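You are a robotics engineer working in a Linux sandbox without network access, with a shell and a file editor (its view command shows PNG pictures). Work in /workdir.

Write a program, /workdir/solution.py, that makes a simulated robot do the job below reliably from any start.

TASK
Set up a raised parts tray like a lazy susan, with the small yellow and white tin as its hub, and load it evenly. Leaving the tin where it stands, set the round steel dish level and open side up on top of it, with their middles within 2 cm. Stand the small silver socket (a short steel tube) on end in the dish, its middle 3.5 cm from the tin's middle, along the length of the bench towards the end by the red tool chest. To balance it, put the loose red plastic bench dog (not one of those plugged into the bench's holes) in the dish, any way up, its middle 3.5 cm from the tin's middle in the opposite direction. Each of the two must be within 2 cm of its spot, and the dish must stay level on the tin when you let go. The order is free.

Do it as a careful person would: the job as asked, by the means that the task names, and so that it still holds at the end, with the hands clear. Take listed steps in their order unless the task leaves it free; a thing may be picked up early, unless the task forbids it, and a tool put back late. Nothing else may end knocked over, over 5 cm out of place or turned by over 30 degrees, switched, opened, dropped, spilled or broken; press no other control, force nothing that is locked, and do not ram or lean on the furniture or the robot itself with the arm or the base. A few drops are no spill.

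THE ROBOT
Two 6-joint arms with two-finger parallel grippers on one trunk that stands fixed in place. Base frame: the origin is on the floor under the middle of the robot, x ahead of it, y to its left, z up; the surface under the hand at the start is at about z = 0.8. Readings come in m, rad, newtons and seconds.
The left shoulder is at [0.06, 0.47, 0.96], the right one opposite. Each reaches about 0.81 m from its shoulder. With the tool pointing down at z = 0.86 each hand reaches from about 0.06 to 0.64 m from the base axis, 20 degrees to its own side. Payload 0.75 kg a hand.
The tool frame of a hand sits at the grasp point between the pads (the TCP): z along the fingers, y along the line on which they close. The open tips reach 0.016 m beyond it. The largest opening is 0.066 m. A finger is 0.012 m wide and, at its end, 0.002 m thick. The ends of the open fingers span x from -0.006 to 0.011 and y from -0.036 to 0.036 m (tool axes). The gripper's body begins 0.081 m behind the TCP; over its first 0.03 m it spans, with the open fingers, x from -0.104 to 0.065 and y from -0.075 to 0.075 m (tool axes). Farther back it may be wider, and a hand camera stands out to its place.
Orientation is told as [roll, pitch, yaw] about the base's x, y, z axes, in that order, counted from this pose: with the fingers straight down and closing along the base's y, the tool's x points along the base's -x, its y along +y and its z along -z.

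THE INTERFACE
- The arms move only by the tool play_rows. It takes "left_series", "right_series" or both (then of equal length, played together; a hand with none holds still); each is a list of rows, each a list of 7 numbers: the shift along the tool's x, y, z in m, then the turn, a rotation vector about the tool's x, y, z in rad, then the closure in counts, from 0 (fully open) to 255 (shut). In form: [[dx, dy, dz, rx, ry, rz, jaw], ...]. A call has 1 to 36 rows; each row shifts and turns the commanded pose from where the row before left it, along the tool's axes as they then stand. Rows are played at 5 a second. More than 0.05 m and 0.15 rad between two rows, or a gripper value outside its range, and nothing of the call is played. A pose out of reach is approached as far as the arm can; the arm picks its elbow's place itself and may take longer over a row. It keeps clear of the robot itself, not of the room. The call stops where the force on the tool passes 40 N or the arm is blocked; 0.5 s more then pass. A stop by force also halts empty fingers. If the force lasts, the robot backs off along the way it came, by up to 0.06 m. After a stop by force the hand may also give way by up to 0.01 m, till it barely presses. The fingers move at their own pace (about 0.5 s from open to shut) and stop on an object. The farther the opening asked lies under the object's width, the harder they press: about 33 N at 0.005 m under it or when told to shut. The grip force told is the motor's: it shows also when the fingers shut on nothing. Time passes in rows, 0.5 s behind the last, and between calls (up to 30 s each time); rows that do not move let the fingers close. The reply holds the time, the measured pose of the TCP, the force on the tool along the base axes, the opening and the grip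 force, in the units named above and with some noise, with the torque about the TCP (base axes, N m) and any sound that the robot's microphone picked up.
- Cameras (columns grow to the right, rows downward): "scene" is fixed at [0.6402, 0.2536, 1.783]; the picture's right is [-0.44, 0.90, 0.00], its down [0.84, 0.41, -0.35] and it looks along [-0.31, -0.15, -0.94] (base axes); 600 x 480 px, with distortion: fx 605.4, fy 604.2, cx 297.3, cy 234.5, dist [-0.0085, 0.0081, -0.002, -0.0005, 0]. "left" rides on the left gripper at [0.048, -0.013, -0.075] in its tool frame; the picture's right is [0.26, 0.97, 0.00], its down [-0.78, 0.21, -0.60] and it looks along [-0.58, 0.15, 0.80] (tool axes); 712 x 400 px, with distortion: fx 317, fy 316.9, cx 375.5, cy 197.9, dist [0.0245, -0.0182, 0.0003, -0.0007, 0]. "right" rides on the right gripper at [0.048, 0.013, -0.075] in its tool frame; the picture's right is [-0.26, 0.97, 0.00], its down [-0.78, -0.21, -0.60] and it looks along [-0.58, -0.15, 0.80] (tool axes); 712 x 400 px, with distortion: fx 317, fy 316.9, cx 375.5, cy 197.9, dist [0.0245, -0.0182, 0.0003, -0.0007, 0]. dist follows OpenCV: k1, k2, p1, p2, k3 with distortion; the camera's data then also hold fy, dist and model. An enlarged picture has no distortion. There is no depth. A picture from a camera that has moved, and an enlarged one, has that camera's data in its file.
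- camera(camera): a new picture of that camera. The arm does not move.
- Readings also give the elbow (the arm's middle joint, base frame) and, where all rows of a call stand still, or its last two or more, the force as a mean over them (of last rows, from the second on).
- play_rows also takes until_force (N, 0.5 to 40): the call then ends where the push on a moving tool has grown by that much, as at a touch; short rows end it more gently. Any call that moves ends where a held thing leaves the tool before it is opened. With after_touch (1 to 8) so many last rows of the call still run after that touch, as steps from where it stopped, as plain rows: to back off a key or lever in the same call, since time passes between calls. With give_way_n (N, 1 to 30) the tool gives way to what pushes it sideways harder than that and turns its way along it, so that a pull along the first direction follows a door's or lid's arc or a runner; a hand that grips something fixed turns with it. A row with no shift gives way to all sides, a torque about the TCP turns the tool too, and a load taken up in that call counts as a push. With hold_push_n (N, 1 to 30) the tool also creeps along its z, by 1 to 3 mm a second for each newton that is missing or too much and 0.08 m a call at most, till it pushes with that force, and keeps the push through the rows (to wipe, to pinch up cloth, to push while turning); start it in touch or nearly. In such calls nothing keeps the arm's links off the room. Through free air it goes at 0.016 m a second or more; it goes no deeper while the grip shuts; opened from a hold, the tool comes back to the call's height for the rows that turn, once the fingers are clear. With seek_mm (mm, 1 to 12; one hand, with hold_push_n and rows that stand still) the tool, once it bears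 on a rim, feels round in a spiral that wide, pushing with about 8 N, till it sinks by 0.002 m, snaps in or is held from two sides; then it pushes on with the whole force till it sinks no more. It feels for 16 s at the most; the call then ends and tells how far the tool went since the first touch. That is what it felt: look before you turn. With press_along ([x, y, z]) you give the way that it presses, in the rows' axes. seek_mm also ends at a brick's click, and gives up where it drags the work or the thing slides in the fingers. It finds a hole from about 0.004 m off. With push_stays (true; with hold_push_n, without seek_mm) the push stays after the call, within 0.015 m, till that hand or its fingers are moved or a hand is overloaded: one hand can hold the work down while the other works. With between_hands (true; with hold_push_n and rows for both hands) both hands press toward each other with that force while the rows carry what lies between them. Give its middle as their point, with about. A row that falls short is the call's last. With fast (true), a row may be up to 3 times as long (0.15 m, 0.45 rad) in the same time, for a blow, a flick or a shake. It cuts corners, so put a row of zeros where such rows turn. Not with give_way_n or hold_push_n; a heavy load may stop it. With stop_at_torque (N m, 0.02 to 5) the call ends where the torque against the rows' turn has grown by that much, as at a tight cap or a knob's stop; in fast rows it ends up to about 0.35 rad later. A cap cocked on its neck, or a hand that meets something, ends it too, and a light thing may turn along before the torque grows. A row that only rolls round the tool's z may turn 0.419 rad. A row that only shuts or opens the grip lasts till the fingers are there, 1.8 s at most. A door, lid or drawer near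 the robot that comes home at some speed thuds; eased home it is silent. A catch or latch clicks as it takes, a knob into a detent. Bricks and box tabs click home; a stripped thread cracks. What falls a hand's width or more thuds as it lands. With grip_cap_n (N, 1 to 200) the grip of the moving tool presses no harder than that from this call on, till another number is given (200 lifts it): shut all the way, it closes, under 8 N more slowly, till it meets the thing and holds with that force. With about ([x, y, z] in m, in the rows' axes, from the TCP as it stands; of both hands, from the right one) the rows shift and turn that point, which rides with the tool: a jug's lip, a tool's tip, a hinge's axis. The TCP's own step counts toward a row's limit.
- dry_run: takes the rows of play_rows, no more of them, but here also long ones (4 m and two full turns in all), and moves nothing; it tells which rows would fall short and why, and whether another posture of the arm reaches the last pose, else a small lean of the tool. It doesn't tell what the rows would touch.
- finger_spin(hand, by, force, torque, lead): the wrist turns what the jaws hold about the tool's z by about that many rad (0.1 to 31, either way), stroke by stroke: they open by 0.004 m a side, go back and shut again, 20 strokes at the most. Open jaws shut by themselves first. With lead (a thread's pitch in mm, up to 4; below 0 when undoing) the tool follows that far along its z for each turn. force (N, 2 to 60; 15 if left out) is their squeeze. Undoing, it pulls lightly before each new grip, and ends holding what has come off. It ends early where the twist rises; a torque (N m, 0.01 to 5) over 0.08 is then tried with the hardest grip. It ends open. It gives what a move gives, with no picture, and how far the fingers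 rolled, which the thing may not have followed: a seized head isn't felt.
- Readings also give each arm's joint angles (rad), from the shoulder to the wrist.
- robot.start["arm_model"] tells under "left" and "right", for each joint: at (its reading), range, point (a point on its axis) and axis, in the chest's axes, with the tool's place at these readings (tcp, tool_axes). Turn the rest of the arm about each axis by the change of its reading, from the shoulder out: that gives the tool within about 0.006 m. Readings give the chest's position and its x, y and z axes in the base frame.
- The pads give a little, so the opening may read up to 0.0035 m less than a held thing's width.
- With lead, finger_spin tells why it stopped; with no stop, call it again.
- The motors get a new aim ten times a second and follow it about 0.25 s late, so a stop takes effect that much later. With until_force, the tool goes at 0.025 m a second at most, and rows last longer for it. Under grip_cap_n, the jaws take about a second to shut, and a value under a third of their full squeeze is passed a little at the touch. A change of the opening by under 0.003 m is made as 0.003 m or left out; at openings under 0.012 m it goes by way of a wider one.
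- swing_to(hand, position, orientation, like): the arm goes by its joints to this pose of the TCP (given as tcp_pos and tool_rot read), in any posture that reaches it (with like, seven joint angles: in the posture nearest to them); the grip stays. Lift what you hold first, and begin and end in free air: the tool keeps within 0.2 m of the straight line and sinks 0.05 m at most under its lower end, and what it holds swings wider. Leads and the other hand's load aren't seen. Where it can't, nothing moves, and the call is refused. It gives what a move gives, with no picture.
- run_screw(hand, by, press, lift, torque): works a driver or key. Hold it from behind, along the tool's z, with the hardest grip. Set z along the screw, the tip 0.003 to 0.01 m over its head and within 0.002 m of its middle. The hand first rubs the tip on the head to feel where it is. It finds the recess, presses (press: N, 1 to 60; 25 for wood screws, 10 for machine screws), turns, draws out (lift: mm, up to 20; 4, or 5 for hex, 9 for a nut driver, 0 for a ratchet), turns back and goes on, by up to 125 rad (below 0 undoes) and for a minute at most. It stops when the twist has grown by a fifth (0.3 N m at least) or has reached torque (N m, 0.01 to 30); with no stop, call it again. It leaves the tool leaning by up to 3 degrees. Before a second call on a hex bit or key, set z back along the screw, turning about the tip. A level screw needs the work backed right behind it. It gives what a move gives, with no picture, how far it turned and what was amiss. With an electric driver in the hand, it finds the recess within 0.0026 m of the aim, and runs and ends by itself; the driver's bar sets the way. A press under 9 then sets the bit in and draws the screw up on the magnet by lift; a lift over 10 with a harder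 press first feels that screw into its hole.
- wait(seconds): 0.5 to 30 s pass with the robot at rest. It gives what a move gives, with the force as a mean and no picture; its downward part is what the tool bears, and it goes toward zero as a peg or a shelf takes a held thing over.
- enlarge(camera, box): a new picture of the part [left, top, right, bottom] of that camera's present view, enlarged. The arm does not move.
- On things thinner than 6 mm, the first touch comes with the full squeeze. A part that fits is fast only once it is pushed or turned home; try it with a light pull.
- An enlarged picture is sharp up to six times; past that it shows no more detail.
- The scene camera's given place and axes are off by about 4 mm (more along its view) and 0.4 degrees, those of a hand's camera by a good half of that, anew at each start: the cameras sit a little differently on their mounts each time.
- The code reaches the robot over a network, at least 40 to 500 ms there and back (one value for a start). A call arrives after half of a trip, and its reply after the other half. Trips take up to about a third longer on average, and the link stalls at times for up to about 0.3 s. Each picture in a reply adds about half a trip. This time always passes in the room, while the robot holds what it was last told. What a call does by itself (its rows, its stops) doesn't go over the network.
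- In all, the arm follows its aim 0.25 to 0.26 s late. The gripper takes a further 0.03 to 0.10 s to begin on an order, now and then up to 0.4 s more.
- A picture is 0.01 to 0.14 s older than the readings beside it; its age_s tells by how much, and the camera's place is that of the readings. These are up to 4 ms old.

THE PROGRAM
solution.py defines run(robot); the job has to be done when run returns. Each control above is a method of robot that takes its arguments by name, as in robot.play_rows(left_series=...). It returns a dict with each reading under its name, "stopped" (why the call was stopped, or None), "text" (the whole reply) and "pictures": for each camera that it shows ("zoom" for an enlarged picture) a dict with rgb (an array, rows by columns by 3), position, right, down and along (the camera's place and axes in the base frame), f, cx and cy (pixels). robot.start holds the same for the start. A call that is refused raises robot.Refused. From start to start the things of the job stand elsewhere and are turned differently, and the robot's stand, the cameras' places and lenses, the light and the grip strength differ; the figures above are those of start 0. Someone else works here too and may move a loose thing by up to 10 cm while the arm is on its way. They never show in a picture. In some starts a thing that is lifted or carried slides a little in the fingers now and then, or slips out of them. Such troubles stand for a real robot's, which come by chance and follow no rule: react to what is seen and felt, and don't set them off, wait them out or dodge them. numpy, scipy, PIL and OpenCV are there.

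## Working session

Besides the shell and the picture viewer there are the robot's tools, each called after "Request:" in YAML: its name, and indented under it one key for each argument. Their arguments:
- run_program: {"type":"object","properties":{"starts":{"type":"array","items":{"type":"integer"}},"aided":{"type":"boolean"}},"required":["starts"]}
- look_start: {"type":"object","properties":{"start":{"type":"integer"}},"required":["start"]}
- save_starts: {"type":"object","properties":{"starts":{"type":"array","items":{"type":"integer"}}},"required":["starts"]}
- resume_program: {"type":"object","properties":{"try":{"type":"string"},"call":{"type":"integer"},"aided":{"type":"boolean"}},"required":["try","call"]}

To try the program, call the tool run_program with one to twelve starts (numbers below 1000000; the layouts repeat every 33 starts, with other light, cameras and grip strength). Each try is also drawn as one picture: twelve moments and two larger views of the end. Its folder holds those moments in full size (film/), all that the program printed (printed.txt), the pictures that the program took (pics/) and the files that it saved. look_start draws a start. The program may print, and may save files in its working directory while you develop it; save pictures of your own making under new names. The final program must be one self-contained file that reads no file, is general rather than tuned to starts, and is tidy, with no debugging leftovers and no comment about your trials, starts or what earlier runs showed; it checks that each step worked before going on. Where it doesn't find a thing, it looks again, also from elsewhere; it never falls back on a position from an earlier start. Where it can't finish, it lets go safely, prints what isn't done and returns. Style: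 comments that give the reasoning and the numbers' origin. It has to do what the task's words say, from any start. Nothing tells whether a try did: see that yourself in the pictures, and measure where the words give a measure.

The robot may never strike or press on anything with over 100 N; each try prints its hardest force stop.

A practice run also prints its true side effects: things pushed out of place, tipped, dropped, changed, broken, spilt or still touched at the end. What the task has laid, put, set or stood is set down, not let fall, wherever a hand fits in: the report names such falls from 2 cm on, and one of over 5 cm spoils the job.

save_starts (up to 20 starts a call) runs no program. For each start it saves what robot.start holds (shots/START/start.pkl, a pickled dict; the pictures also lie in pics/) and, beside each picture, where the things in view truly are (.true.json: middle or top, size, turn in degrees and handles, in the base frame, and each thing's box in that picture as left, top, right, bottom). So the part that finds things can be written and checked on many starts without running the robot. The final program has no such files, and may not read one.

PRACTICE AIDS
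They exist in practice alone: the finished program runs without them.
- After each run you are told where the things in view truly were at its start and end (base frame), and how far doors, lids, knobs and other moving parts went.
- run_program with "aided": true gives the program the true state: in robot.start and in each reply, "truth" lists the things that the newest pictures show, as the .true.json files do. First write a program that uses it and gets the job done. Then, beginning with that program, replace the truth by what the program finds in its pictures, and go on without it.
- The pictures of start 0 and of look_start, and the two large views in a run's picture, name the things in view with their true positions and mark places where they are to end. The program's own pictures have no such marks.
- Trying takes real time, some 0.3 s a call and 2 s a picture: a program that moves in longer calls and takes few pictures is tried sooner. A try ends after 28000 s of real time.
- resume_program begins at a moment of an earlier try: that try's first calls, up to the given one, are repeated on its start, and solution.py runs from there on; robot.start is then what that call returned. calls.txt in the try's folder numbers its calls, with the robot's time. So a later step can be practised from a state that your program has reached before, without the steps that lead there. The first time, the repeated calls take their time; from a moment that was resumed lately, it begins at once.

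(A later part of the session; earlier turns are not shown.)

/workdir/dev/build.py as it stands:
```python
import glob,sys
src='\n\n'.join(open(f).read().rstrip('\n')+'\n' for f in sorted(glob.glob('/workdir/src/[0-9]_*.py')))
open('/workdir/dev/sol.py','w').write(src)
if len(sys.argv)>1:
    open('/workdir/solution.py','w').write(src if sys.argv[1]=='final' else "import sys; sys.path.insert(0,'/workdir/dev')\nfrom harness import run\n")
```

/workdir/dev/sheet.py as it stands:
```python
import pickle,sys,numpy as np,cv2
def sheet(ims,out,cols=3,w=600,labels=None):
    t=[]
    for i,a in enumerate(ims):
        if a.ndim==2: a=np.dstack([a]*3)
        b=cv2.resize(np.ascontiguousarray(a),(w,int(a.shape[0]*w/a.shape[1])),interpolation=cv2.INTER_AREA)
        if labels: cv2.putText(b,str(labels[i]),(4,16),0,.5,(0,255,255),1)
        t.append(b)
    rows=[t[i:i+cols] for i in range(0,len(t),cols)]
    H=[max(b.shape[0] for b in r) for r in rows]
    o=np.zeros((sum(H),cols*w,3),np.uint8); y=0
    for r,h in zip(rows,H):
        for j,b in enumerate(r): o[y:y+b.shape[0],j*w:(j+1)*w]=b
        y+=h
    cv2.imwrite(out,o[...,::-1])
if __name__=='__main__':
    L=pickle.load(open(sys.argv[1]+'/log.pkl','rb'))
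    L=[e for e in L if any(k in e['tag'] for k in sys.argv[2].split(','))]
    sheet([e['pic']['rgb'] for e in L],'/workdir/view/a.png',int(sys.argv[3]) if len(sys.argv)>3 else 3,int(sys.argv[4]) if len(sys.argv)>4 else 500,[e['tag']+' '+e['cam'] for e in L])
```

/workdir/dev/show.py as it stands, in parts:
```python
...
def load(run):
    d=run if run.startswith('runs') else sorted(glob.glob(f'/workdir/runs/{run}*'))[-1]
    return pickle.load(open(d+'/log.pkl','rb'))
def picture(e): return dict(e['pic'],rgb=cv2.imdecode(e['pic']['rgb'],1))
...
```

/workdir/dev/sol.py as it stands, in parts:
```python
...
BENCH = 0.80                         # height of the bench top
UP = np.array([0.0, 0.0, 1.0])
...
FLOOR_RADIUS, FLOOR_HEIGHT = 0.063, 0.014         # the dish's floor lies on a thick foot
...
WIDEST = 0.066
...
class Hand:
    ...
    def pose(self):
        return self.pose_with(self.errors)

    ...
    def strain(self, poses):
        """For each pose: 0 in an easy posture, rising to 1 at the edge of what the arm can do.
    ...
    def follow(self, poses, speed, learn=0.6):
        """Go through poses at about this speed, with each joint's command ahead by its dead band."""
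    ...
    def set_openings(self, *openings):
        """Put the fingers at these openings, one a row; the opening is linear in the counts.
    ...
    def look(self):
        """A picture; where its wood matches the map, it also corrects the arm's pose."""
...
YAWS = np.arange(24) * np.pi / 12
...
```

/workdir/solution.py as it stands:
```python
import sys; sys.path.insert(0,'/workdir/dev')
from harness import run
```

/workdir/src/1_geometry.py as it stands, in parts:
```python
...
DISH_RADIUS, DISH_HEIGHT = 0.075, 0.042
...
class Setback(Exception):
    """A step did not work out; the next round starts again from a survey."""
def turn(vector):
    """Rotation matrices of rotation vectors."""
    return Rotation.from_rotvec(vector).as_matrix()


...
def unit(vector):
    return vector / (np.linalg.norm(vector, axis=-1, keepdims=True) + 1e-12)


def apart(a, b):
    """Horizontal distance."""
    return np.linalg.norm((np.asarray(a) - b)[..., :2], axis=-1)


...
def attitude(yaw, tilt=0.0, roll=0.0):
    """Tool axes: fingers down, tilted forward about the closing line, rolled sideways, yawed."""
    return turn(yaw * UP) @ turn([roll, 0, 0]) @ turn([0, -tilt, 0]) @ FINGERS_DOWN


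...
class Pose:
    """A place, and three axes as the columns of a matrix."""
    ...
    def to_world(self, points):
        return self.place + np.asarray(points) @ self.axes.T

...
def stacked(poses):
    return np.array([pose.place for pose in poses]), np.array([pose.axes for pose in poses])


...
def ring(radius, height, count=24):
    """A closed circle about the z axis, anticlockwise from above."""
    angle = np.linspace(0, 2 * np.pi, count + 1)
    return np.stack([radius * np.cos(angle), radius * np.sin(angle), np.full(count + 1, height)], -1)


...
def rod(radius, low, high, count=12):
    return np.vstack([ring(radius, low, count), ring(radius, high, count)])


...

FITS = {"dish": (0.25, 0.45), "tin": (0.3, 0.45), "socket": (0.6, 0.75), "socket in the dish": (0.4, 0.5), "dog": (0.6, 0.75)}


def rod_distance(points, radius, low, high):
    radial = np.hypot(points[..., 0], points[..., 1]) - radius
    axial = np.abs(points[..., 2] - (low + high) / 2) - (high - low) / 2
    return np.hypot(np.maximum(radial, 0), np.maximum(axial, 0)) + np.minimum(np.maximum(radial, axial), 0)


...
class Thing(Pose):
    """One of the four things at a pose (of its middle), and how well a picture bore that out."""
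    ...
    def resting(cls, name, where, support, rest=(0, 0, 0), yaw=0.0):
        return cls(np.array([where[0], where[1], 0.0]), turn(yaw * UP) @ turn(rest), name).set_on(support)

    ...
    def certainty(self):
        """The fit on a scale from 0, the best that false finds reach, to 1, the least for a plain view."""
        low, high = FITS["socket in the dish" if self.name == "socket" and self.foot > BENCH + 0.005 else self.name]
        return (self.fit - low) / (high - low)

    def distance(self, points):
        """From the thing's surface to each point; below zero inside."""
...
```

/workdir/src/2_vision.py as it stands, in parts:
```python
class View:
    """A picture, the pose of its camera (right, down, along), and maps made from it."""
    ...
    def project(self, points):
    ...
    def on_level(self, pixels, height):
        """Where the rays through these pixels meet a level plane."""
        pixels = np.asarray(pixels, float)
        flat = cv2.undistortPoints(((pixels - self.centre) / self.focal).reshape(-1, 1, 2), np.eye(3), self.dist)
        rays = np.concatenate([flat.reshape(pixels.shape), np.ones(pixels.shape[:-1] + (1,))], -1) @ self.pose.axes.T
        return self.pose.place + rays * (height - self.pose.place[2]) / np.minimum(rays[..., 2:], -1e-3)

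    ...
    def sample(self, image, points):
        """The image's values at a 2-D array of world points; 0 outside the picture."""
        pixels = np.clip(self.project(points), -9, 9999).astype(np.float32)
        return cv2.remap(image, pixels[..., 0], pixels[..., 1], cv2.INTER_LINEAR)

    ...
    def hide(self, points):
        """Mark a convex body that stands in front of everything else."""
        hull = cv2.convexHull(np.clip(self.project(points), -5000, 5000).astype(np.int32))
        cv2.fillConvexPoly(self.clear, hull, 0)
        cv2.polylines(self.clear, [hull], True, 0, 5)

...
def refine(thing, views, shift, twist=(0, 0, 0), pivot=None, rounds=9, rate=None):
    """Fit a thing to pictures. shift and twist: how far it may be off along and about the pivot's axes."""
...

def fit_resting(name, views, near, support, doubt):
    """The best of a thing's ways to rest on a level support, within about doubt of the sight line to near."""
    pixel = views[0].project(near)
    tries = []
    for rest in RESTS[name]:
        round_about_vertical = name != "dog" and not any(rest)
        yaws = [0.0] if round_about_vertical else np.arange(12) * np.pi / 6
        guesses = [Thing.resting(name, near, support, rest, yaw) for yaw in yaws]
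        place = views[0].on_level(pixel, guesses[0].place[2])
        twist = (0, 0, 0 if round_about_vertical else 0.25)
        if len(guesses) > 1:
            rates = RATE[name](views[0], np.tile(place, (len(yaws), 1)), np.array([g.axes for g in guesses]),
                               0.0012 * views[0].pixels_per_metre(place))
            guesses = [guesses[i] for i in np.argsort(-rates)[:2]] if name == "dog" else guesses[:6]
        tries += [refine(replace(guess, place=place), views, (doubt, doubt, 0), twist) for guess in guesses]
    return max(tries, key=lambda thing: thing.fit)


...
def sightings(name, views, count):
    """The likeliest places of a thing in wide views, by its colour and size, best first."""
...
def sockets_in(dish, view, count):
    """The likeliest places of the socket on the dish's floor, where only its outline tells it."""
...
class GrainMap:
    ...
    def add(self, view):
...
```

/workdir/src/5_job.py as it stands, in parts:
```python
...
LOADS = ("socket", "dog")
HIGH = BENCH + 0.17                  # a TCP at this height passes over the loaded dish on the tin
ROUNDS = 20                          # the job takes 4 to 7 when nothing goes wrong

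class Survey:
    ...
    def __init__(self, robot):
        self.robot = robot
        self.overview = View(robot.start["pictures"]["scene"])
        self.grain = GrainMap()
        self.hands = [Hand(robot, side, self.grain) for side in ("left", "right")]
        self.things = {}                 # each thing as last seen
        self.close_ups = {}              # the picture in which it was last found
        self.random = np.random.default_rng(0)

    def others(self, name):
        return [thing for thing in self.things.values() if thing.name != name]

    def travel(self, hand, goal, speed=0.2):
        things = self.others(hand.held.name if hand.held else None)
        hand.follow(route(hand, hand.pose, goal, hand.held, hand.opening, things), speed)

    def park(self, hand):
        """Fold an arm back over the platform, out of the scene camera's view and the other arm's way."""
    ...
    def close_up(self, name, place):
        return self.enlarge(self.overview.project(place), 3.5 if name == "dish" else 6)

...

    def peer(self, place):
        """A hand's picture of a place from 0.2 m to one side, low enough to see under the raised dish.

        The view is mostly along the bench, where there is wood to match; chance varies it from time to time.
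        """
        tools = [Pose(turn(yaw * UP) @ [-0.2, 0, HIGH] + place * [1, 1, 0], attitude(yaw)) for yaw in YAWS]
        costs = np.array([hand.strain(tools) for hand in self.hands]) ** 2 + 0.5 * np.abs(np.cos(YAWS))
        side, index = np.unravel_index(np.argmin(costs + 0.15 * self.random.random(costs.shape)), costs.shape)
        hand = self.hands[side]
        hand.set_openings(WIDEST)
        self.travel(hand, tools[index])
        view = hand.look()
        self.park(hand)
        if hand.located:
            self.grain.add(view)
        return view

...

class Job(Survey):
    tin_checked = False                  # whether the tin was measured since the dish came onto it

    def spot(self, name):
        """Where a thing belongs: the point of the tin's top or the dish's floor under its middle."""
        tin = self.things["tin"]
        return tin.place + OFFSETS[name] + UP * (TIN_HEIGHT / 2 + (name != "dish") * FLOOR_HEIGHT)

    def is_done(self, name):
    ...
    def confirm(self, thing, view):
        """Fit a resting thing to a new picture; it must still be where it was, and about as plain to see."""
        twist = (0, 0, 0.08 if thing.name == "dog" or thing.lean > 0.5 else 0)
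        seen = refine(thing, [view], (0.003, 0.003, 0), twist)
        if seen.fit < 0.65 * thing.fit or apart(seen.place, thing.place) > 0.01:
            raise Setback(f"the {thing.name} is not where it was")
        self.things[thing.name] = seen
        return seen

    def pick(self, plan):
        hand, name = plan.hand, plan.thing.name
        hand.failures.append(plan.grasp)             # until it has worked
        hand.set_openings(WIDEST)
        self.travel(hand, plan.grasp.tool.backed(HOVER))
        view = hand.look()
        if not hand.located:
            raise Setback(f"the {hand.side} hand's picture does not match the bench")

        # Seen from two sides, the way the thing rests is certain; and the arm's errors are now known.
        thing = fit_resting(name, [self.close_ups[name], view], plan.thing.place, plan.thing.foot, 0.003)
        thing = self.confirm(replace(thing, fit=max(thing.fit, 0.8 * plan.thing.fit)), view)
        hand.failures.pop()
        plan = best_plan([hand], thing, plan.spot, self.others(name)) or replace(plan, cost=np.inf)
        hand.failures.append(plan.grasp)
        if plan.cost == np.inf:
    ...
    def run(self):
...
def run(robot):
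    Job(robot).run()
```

```bash
cd /workdir && python - <<'E'
s=open('src/5_job.py').read()
old=s[s.index("    def peer(self, place):"):s.index("class Job(Survey):")]
new='''    def peer(self, place, unlike=None):
        """A hand's picture of a place from 0.2 m to one side, low enough to see under the raised dish.

        The view is mostly along the bench, where there is wood to match; chance varies it from
        time to time. unlike: an earlier view, from which this one is to differ by 60 degrees.
        """
        tools = [Pose(turn(yaw * UP) @ [-0.2, 0, HIGH] + place * [1, 1, 0], attitude(yaw)) for yaw in YAWS]
        costs = np.array([hand.strain(tools) for hand in self.hands]) ** 2 + 0.5 * np.abs(np.cos(YAWS))
        if unlike:
            costs += 2 * (apart(stacked(tools)[0], place + 0.2 * unit((unlike.pose.place - place) * [1, 1, 0])) < 0.2)
        side, index = np.unravel_index(np.argmin(costs + 0.15 * self.random.random(costs.shape)), costs.shape)
        hand = self.hands[side]
        hand.set_openings(WIDEST)
        self.travel(hand, tools[index])
        view = hand.look()
        self.park(hand)
        if hand.located:
            self.grain.add(view)
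        return view

    def support_under(self, name, view, near):
        """The height of the surface that a thing seen towards near stands on."""
        below = self.things.get({"dish": "tin", "tin": None}.get(name, "dish"))
        if below:
            height = below.top if name == "dish" else below.foot + FLOOR_HEIGHT
            if apart(view.on_level(view.project(near), height + 0.02), below.place) < FLOOR_RADIUS:
                return height
        return BENCH

    def is_fixture(self, name, place):
        """Whether something else of this thing's colour was there from the first: a hole, a pen, a crank."""
        points = (place + ring(0.003, 0, 6))[None]
        return any(tile.sample((tile.red if name == "dog" else tile.grey) * tile.clear, points).mean() > 0.5
                   for tile in self.backdrop)

    def fitted(self, name, views, near):
        self.close_ups[name] = views[0]
        return fit_resting(name, views, near, self.support_under(name, views[0], near), 0.005)

    def candidates(self, name, tiles, side_views):
        """Fits of a thing wherever it may be, at ever greater effort, each with its picture."""
        def closely(places):
            for place in places:
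                view = self.close_up(name, place)
                yield fit_resting(name, [view], place, self.support_under(name, view, place), 0.005), view

        def new(views, count):
            return [place for place in sightings(name, views, 20) if not self.is_fixture(name, place)][:count]

        yield from closely(new(tiles(), 5))
        if name == "socket" and "dish" in self.things:
            yield from closely(sockets_in(self.things["dish"], self.close_ups["dish"], 4))
        # From the side, something beyond the bench may pass for a thing on it; a second view tells them apart.
        for view in side_views():
            for place in new([view], 2):
                support = self.support_under(name, view, place)
                thing = fit_resting(name, [view], place, support, 0.005)
                if thing.certainty > 0:
                    yield fit_resting(name, [view, self.peer(thing.place, view)], thing.place, support, 0.005), view

    def find(self, name, tiles, side_views):
        """A thing where it was last seen or put, if the picture bears that out; else the best fit anywhere."""
        best = None
        if name in self.things:
            last = self.things[name]
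            view = self.close_ups[name] = self.close_up(name, last.place)
            same = refine_resting(last, [view], 0.004)
            best = fit_resting(name, [view], last.place, self.support_under(name, view, last.place), 0.005)
            # From one side, the dog on its peg and on its head look much alike; so a change must fit clearly better.
            if same.certainty > 0 and apart(same.place, last.place) < 0.015 and same.fit > best.fit - 0.06:
                return same
        found = self.candidates(name, tiles, side_views)
        while not best or best.certainty < 1:
            thing, view = next(found, (None, None))
            if not thing:
                break
            if not best or thing.certainty > best.certainty:
                best, self.close_ups[name] = thing, view
        return best if best and best.certainty > 0 else None

    def check_tin(self):
        """Measure the tin under the dish, from the side; where it can't be made out, the last measure stands."""
        dish = self.things["dish"]
        view = self.peer(dish.place)
        guesses = [self.things["tin"]] + [Thing.resting("tin", place, BENCH) for place in dish.place + ring(0.015, 0, 6)[1:]]
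        tin = max((refine(guess, [view], (0.006, 0.006, 0), rate=rate_tin_foot) for guess in guesses), key=lambda tin: tin.fit)
        if tin.fit > 0.6 and apart(tin.place, self.things["tin"].place) > 0.004:
            self.things["tin"] = tin

    def survey(self):
        """Find all four things afresh; one that is nowhere to be seen is forgotten."""
        tiles = functools.cache(self.tiles)
        side_views = functools.cache(lambda: [self.peer(np.array([0.45, y, BENCH])) for y in (-0.5, -0.17, 0.17, 0.5)])
        for name in ("dish", "tin") + LOADS:
            if name == "tin" and "dish" in self.things and self.things["dish"].foot > BENCH + 0.03:
                continue                 # it is under the dish
            thing = self.find(name, tiles, side_views)
            self.things.pop(name, None)
            if thing:
                self.things[name] = thing
        if len(self.things) == 4 and not self.backdrop:
            self.backdrop = tiles()
            for tile in self.backdrop:
                for thing in self.things.values():
                    tile.hide(thing.points)


'''
s=s.replace(old,new)
s=s.replace('''    def fitted(self, name, views, near):
        self.close_ups[name] = views[0]
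        return fit_resting(name, views, near, self.support_under(name, views[0], near), 0.005)

''','')
s=s.replace("        self.random = np.random","        self.backdrop = []               # the first pictures of the bench, with the four things blanked out\n        self.random = np.random")
s=s.replace('''        twist = (0, 0, 0.08 if thing.name == "dog" or thing.lean > 0.5 else 0)
        seen = refine(thing, [view], (0.003, 0.003, 0), twist)
''','''        seen = refine_resting(thing, [view], 0.003)
''')
s=s.replace('''        if not hand.located:
            raise Setback(f"the {hand.side} hand's picture''','''        if not hand.errors.any():
            raise Setback(f"the {hand.side} hand's picture''')
open('src/5_job.py','w').write(s)
s=open('src/2_vision.py').read()
s=s.replace('''def fit_resting(''','''def refine_resting(thing, views, doubt):
    """Fit a thing that may have shifted and turned a little on its support, but not tipped."""
    return refine(thing, views, (doubt, doubt, 0), (0, 0, 0.08 if thing.name == "dog" or thing.lean > 0.5 else 0))


def fit_resting(''')
open('src/2_vision.py','w').write(s)
E
python dev/build.py
cat > dev/t_false.py <<'E'
"""Refit every distinct logged 'rest' fit of the scene close-ups; list true and false fits."""
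import sys; sys.path.insert(0,'/workdir/dev')
from show import *
import collections
N=dict(dish='steel parts dish',tin='small wax polish tin',socket='thirteen millimetre socket',dog='bench dog')
R=collections.defaultdict(list)
for d in sorted(sum([glob.glob('/workdir/runs/'+a+'*') for a in sys.argv[1:]],[])):
    L=load('runs/'+d.split('/')[-1]); pics={e['n']:e for e in L if e['kind']=='pic'}; seen=set()
    for f in L:
        if f['kind']=='fit' and f['tag']=='rest' and pics[f['n']]['zoom']:
            key=(f['name'],*np.round(f['place']/.02)); e=pics[f['n']]
            if key in seen or len(seen)>60: continue
            seen.add(key); v=View(picture(e)); foot=Thing(f['place'],f['axes'],f['name']).foot
            t=fit_resting(f['name'],[v],f['place'],foot,.005); T=e['truth'][N[t.name]]
            true=np.linalg.norm(t.place-T['centre'])<.025
            R[(t.name,'dish' if foot>.805 else 'bench','lying' if t.name=='socket' and t.lean>.5 else '',true)].append((round(t.fit,2),d[-2:],f['n'],*np.round(t.place[:2],2).tolist()))
for k in sorted(R): print(k,len(R[k]),sorted(R[k],reverse=not k[3])[:7])
E
time python dev/t_false.py 011
```

```text
('dish', 'bench', '', np.False_) 3 [(0.73, 't3', 281, 0.32, 0.13), (0.42, 't1', 178, 0.35, -0.04), (0.09, 't1', 365, 0.25, 0.05)]
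('dish', 'bench', '', np.True_) 8 [(0.65, 't1', 336, 0.28, 0.04), (0.7, 't1', 372, 0.31, 0.1), (0.74, 't1', 7, 0.38, 0.39), (0.81, 't5', 7, 0.44, 0.06), (0.82, 't3', 7, 0.36, 0.35), (0.84, 't7', 8, 0.51, 0.27), (0.85, 't0', 8, 0.48, 0.39)]
('dish', 'dish', '', np.False_) 4 [(0.38, 't3', 279, 0.3, 0.13), (0.2, 't1', 171, 0.33, 0.03), (0.09, 't3', 142, 0.35, 0.08), (0.04, 't1', 329, 0.33, 0.02)]
('dish', 'dish', '', np.True_) 13 [(0.65, 't1', 179, 0.34, -0.0), (0.67, 't1', 268, 0.36, -0.02), (0.68, 't1', 238, 0.34, 0.02), (0.69, 't1', 76, 0.32, 0.04), (0.7, 't1', 141, 0.31, 0.05), (0.71, 't1', 35, 0.34, 0.09), (0.75, 't3', 149, 0.33, 0.02)]
('dog', 'bench', '', np.False_) 74 [(0.9, 't5', 152, 0.34, -0.14), (0.84, 't5', 171, 0.34, -0.15), (0.77, 't3', 244, 0.34, -0.03), (0.76, 't3', 106, 0.34, 0.03), (0.74, 't7', 421, 0.41, -0.05), (0.69, 't3', 160, 0.35, -0.03), (0.67, 't7', 196, 0.41, -0.05)]
('dog', 'bench', '', np.True_) 13 [(0.95, '17', 23, 0.36, -0.06), (0.96, 't5', 12, 0.34, -0.38), (0.97, 't3', 11, 0.33, 0.0), (0.97, 't3', 260, 0.5, -0.12), (0.97, 't7', 82, 0.42, -0.17), (0.98, '17', 11, 0.37, -0.33), (0.98, 't1', 11, 0.36, -0.02)]
('dog', 'dish', '', np.True_) 23 [(0.64, '17', 72, 0.37, -0.26), (0.65, '17', 327, 0.37, -0.27), (0.73, 't5', 126, 0.36, -0.14), (0.75, 't3', 158, 0.33, -0.01), (0.75, 't7', 254, 0.41, -0.02), (0.8, '17', 60, 0.37, -0.26), (0.8, 't3', 185, 0.32, -0.01)]
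('socket', 'bench', '', np.False_) 12 [(0.99, 't3', 314, 0.3, 0.18), (0.79, 't5', 10, 0.69, 0.05), (0.76, 't5', 9, 0.66, 0.0), (0.75, 't1', 77, 0.36, 0.09), (0.69, 't0', 10, 0.69, -0.04), (0.66, 't7', 10, 0.72, 0.01), (0.64, 't1', 269, 0.35, 0.04)]
('socket', 'bench', '', np.True_) 10 [(0.9, 't1', 298, 0.32, -0.22), (0.98, 't1', 10, 0.52, 0.05), (1.02, 't3', 176, 0.48, 0.08), (1.04, 't3', 10, 0.51, -0.08), (1.05, '17', 10, 0.5, -0.32), (1.06, 't0', 12, 0.52, -0.1), (1.1, 't7', 12, 0.55, -0.23)]
('socket', 'bench', 'lying', np.False_) 29 [(0.74, 't3', 63, 0.59, 0.31), (0.71, 't3', 153, 0.37, 0.21), (0.71, 't1', 57, 0.59, 0.26), (0.68, 't1', 118, 0.39, 0.26), (0.67, 't7', 74, 0.64, 0.31), (0.67, 't7', 72, 0.73, -0.63), (0.66, 't7', 460, 0.73, -0.63)]
('socket', 'dish', '', np.False_) 3 [(0.75, 't3', 325, 0.35, 0.06), (0.56, 't3', 94, 0.33, 0.05), (0.33, 't7', 77, 0.48, 0.0)]
('socket', 'dish', '', np.True_) 8 [(0.65, 't1', 282, 0.34, 0.03), (0.72, 't3', 65, 0.33, 0.12), (0.72, 't7', 62, 0.42, 0.06), (0.73, 't7', 101, 0.42, 0.06), (0.82, 't3', 156, 0.33, 0.02), (0.82, 't5', 51, 0.36, -0.07), (0.86, '17', 48, 0.37, -0.19)]
('socket', 'dish', 'lying', np.False_) 22 [(0.63, 't7', 355, 0.41, -0.03), (0.63, 't7', 157, 0.41, -0.03), (0.62, 't1', 345, 0.31, 0.06), (0.55, 't1', 121, 0.37, 0.09), (0.54, 't1', 60, 0.37, 0.1), (0.53, 't3', 53, 0.32, 0.14), (0.5, 't1', 186, 0.37, 0.02)]
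('socket', 'dish', 'lying', np.True_) 1 [(0.36, 't7', 75, 0.43, 0.08)]
('tin', 'bench', '', np.False_) 2 [(0.16, 't1', 337, 0.31, 0.05), (0.12, 't3', 282, 0.34, 0.11)]
('tin', 'bench', '', np.True_) 8 [(0.76, 't1', 8, 0.34, 0.09), (0.76, 't1', 338, 0.36, -0.03), (0.78, 't7', 9, 0.42, 0.03), (0.82, 't5', 8, 0.36, -0.11), (0.83, 't3', 8, 0.33, 0.08), (0.83, 't3', 283, 0.35, 0.02), (0.84, 't0', 9, 0.4, 0.07)]
real	2m18.947s
user	2m17.611s
sys	0m2.057s
```

```bash
cd /workdir && python - <<'E'
s=open('src/1_geometry.py').read()
old=s[s.index("FITS = {"):s.index("def rod_distance")]
new='''# For each thing: the fit that an unrelated pattern can reach, and the fit of a plain view of the thing.
# In the dish the socket has no wood round it to stand out from, so both are lower there.
FITS = {"dish": (0.4, 0.6), "tin": (0.45, 0.65), "dog": (0.65, 0.8),
        "socket": (0.65, 0.92), "socket in the dish": (0.48, 0.68)}


'''
s=s.replace("\n\n"+old,"\n"+new)
s=s.replace('''"""The fit on a scale from 0, the best that false finds reach, to 1, the least for a plain view."""''','''"""The fit on the scale of FITS, from 0 to 1."""''')
open('src/1_geometry.py','w').write(s)
s=open('src/5_job.py').read()
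s=s.replace("height + 0.02), below.place) < FLOOR_RADIUS","height + 0.02), below.place) < DISH_RADIUS")
s=s.replace('''for name in ("dish", "tin") + LOADS:
            if name == "tin"''','''for name in ("dish", "tin", "dog", "socket"):
            if name == "tin"''')
s=s.replace('''        found = self.candidates(name, tiles, side_views)
        while not best or best.certainty < 1:
            thing, view = next(found, (None, None))
            if not thing:
                break
            if not best or thing.certainty > best.certainty:
                best, self.close_ups[name] = thing, view
        return best if best and best.certainty > 0 else None
''','''            if not self.has_room(best):
                best = None
            elif best.certainty > 1:
                return best
        for thing, view in self.candidates(name, tiles, side_views):
            if self.has_room(thing) and (not best or thing.certainty > best.certainty):
                best, self.close_ups[name] = thing, view
                if best.certainty > 1:
                    break
        return best if best and best.certainty > 0 else None
''')
s=s.replace('''    def candidates(self''','''    def has_room(self, thing):
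        """The dog's peg and the dish's wall have edges like the socket's, but it cannot be inside them."""
        return thing.name != "socket" or all(other.distance(thing.to_world(rod(0.004, -0.01, 0.01))).min() > 0
                                             for other in self.others("socket"))

    def candidates(self''')
s=s.replace("ROUNDS = 20 ","ROUNDS = 10 ")
open('src/5_job.py','w').write(s)
E
python dev/build.py stub
cat > dev/scenario.py <<'E'
START=int(os.getcwd().split('start')[-1])
# start: (thing, which check_hold after the pick lets it go)
DROPS={2:('socket',1),4:('socket',2),6:('socket',0),8:('dish',1),9:('dog',1),10:('socket',1),11:('dish',2),12:('socket',2)}
def scenario(robot):
    what=DROPS.get(START%33); f=Job.check_hold; n=[0]
    def check_hold(job,hand):
        if what and hand.held.name==what[0]:
            n[0]+=1
            if n[0]==what[1]+1:
                say('PRINT scenario drop')
                if what[0]=='socket' and what[1]!=1:
                    p=hand.pose; hand.follow([Pose(p.place+.005*UP,p.axes@turn([0,.45,0]))],.05)
                robot.play_rows(**{hand.side+'_series':[[0,0,0,0,0,0,255-int(255*(hand.opening+.012)/WIDEST)]]*4}); hand.set_openings(0)
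        f(job,hand)
    Job.check_hold=check_hold
    sol.run(robot)
E
```

```text
(no output)
```

Request:
run_program:
  starts: [2,4,6,8,9,10]
  aided: true

```text
start 2: the program ran to its end; ended at 177 s after 145 calls; force stops 0; side effects: none; picture: runs/012_start2/film.png
truly, at the start (base frame, m): steel parts dish middle [0.434, 0.326, 0.821], turned -11.0 degrees; small wax polish tin middle [0.335, 0.044, 0.836], turned -90.0 degrees; thirteen millimetre socket middle [0.491, -0.207, 0.814], turned 2.0 degrees; bench dog middle [0.453, -0.124, 0.82], turned -46.0 degrees; left vice crank middle [0.353, -0.001, 0.739], turned to 0.0 degrees (shut -144.0, open 4680.0); marker cap middle [0.605, 0.215, 0.81], turned 5.0 degrees; marker pen middle [0.6, 0.266, 0.809], turned 5.0 degrees; vice jaw middle [0.676, -0.317, 0.789], slid to 0.0 (shut -0.002, open 0.065)
truly, at the end (base frame, m): steel parts dish middle [0.333, 0.043, 0.893], turned -65.0 degrees; small wax polish tin middle [0.335, 0.044, 0.836], turned -90.0 degrees; thirteen millimetre socket middle [0.336, 0.079, 0.9], turned -46.0 degrees; bench dog middle [0.462, -0.039, 0.813], turned -55.0 degrees
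truly, parts that move: left vice crank turns from -144 (shut) to 4680 (open) degrees: 0 at the start, 0 to 0 on the way, 0 at the end; vice jaw slides from -2 (shut) to 65 (open) mm: 0 at the start, 0 to 0 on the way, 0 at the end
Setback: the socket has slipped out.
Setback: no hand can get at the dog.
Setback: no hand can get at the dog.
Setback: no hand can get at the dog.
Setback: no hand can get at the dog.
Setback: no hand can get at the dog.
Setback: no hand can get at the dog.
Setback: no hand can get at the dog.
Not done: the dog.
sim 159s real 287s cpu 45s pics 77

start 4: the program ran to its end; ended at 192 s after 122 calls; force stops 0; side effects: none; picture: runs/012_start4/film.png
truly, at the start (base frame, m): steel parts dish middle [0.337, 0.232, 0.821], turned 172.0 degrees; small wax polish tin middle [0.338, 0.052, 0.836], turned -90.0 degrees; thirteen millimetre socket middle [0.493, -0.003, 0.814], turned 139.0 degrees; bench dog middle [0.393, -0.252, 0.82], turned 90.0 degrees; left vice crank middle [0.353, -0.001, 0.739], turned to 0.0 degrees (shut -144.0, open 4680.0); marker cap middle [0.605, 0.215, 0.81], turned 5.0 degrees; marker pen middle [0.6, 0.266, 0.809], turned 5.0 degrees
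truly, at the end (base frame, m): steel parts dish middle [0.34, 0.051, 0.893], turned 150.0 degrees; small wax polish tin middle [0.339, 0.051, 0.836], turned -92.0 degrees; thirteen millimetre socket middle [0.338, 0.086, 0.9], turned 135.0 degrees; bench dog middle [0.339, 0.016, 0.906], turned 60.0 degrees
truly, parts that move: left vice crank turns from -144 (shut) to 4680 (open) degrees: 0 at the start, 0 to 0 on the way, 0 at the end; vice jaw slides from -2 (shut) to 65 (open) mm: 0 at the start, 0 to 0 on the way, 0 at the end; right vice crank turns from -144 (shut) to 4680 (open) degrees: 0 at the start, 0 to 0 on the way, 0 at the end
The dish is on the tin, with the socket and the dog at their spots.
sim 189s real 283s cpu 34s pics 47

start 6: the program ran to its end; ended at 301 s after 202 calls; force stops 0; side effects: socket tipped; picture: runs/012_start6/film.png
truly, at the start (base frame, m): steel parts dish middle [0.496, 0.214, 0.821], turned 59.0 degrees; small wax polish tin middle [0.47, -0.112, 0.836], turned -90.0 degrees; thirteen millimetre socket middle [0.531, -0.298, 0.814], turned 77.0 degrees; bench dog middle [0.549, -0.362, 0.82], turned -10.0 degrees; left vice crank middle [0.403, -0.001, 0.739], turned to 0.0 degrees (shut -144.0, open 4680.0); marker cap middle [0.655, 0.215, 0.81], turned 5.0 degrees; marker pen middle [0.65, 0.266, 0.809], turned 5.0 degrees
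truly, at the end (base frame, m): steel parts dish middle [0.474, -0.11, 0.893], turned 38.0 degrees; small wax polish tin middle [0.471, -0.111, 0.836], turned -90.0 degrees; thirteen millimetre socket middle [0.471, -0.075, 0.9], turned 120.0 degrees; bench dog middle [0.47, -0.149, 0.906], turned 74.0 degrees
truly, parts that move: left vice crank turns from -144 (shut) to 4680 (open) degrees: 0 at the start, 0 to 0 on the way, 0 at the end; vice jaw slides from -2 (shut) to 65 (open) mm: 0 at the start, 0 to 0 on the way, 0 at the end
Setback: the left hand cannot take the dish.
Setback: the socket has slipped out.
/workdir/dev/harness.py:77: RuntimeWarning: invalid value encountered in arccos
  if p: say(f'PLAN {p.thing.name} {p.hand.side} cost {p.cost:.2f} spot {mm(p.spot)} tilt {np.degrees(np.arccos(-p.grasp.tool.axes[2,2])):.0f} width {p.grasp.width}')
The dish is on the tin, with the socket and the dog at their spots.
sim 300s real 429s cpu 56s pics 85

start 8: the program ran to its end; ended at 730 s after 390 calls; force stops 0; side effects: none; picture: runs/012_start8/film.png
truly, at the start (base frame, m): steel parts dish middle [0.46, 0.098, 0.821], turned 14.0 degrees; small wax polish tin middle [0.405, -0.046, 0.836], turned -90.0 degrees; thirteen millimetre socket middle [0.486, -0.226, 0.814], turned 4.0 degrees; bench dog middle [0.355, -0.269, 0.82], turned 168.0 degrees; left vice crank middle [0.353, 0.049, 0.739], turned to 0.0 degrees (shut -144.0, open 4680.0); vice jaw middle [0.676, -0.267, 0.789], slid to 0.0 (shut -0.002, open 0.065)
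truly, at the end (base frame, m): steel parts dish middle [0.405, -0.046, 0.893], turned -28.0 degrees; small wax polish tin middle [0.406, -0.047, 0.836], turned -90.0 degrees; thirteen millimetre socket middle [0.486, -0.226, 0.814], turned 4.0 degrees; bench dog middle [0.355, -0.269, 0.82], turned 168.0 degrees; left vice crank middle [0.353, 0.049, 0.739], turned to 0.0 degrees (shut -144.0, open 4680.0); marker cap middle [0.605, 0.265, 0.81], turned 5.0 degrees
truly, parts that move: left vice crank turns from -144 (shut) to 4680 (open) degrees: 0 at the start, 0 to 0 on the way, 0 at the end; vice jaw slides from -2 (shut) to 65 (open) mm: 0 at the start, 0 to 0 on the way, 0 at the end; right vice crank turns from -144 (shut) to 4680 (open) degrees: 0 at the start, 0 to 0 on the way, 0 at the end
Setback: the tin is not to be seen.
Setback: the tin is not to be seen.
Setback: the tin is not to be seen.
Setback: the tin is not to be seen.
Setback: the tin is not to be seen.
Setback: the tin is not to be seen.
Setback: the tin is not to be seen.
Setback: the tin is not to be seen.
Setback: the dish has slipped out.
Not done: the socket and the dog.
sim 730s real 780s cpu 104s pics 202

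start 9: the program ran to its end; ended at 450 s after 294 calls; force stops 0; side effects: none; picture: runs/012_start9/film.png
truly, at the start (base frame, m): steel parts dish middle [0.35, 0.344, 0.821], turned 129.0 degrees; small wax polish tin middle [0.339, 0.134, 0.836], turned -90.0 degrees; thirteen millimetre socket middle [0.482, -0.075, 0.814], turned 90.0 degrees; bench dog middle [0.426, 0.017, 0.82], turned -66.0 degrees; left vice crank middle [0.353, -0.001, 0.739], turned to 0.0 degrees (shut -144.0, open 4680.0); marker cap middle [0.605, 0.215, 0.81], turned 5.0 degrees; marker pen middle [0.6, 0.266, 0.809], turned 5.0 degrees; sanding block middle [0.625, 0.405, 0.815], turned -82.0 degrees
truly, at the end (base frame, m): steel parts dish middle [0.34, 0.133, 0.893], turned 130.0 degrees; thirteen millimetre socket middle [0.342, 0.167, 0.9], turned 112.0 degrees; bench dog middle [0.341, 0.097, 0.899], turned -15.0 degrees
truly, parts that move: left vice crank turns from -144 (shut) to 4680 (open) degrees: 0 at the start, 0 to 0 on the way, 0 at the end; vice jaw slides from -2 (shut) to 65 (open) mm: 0 at the start, 0 to 0 on the way, 0 at the end
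Setback: the socket is not where it was.
Setback: the dog has slipped out.
Setback: the dish finds nothing to rest on.
Setback: the dish finds nothing to rest on.
The dish is on the tin, with the socket and the dog at their spots.
sim 447s real 637s cpu 79s pics 116

start 10: the program ran to its end; ended at 915 s after 464 calls; force stops 0; side effects: socket tipped; socket was dropped, not set down; thirteen millimetre socket was let fall 14 cm into its place; picture: runs/012_start10/film.png
truly, at the start (base frame, m): steel parts dish middle [0.352, 0.265, 0.821], turned 65.0 degrees; small wax polish tin middle [0.322, 0.019, 0.836], turned -90.0 degrees; thirteen millimetre socket middle [0.458, -0.225, 0.814], turned 157.0 degrees; bench dog middle [0.397, -0.091, 0.82], turned -70.0 degrees; left vice crank middle [0.353, 0.049, 0.739], turned to 0.0 degrees (shut -144.0, open 4680.0); marker cap middle [0.605, 0.265, 0.81], turned 5.0 degrees; marker pen middle [0.6, 0.316, 0.809], turned 5.0 degrees; vice jaw middle [0.676, -0.267, 0.789], slid to 0.0 (shut -0.002, open 0.065)
truly, at the end (base frame, m): steel parts dish middle [0.32, 0.02, 0.893], turned 22.0 degrees; small wax polish tin middle [0.322, 0.019, 0.836], turned -90.0 degrees; thirteen millimetre socket middle [0.282, -0.057, 0.808], turned -170.0 degrees; bench dog middle [0.322, -0.018, 0.899], turned 15.0 degrees
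truly, parts that move: left vice crank turns from -144 (shut) to 4680 (open) degrees: 0 at the start, 0 to 0 on the way, 0 at the end; vice jaw slides from -2 (shut) to 65 (open) mm: 0 at the start, 0 to 0 on the way, 0 at the end; right vice crank turns from -144 (shut) to 4680 (open) degrees: 0 at the start, 0 to 0 on the way, 0 at the end
Setback: the socket has slipped out.
Setback: no hand can get at the socket.
Setback: no hand can get at the socket.
Setback: no hand can get at the socket.
Setback: no hand can get at the socket.
Setback: the socket is not where it was.
Setback: no hand can get at the socket.
Setback: no hand can get at the socket.
Not done: the socket.
sim 911s real 956s cpu 157s pics 216
```

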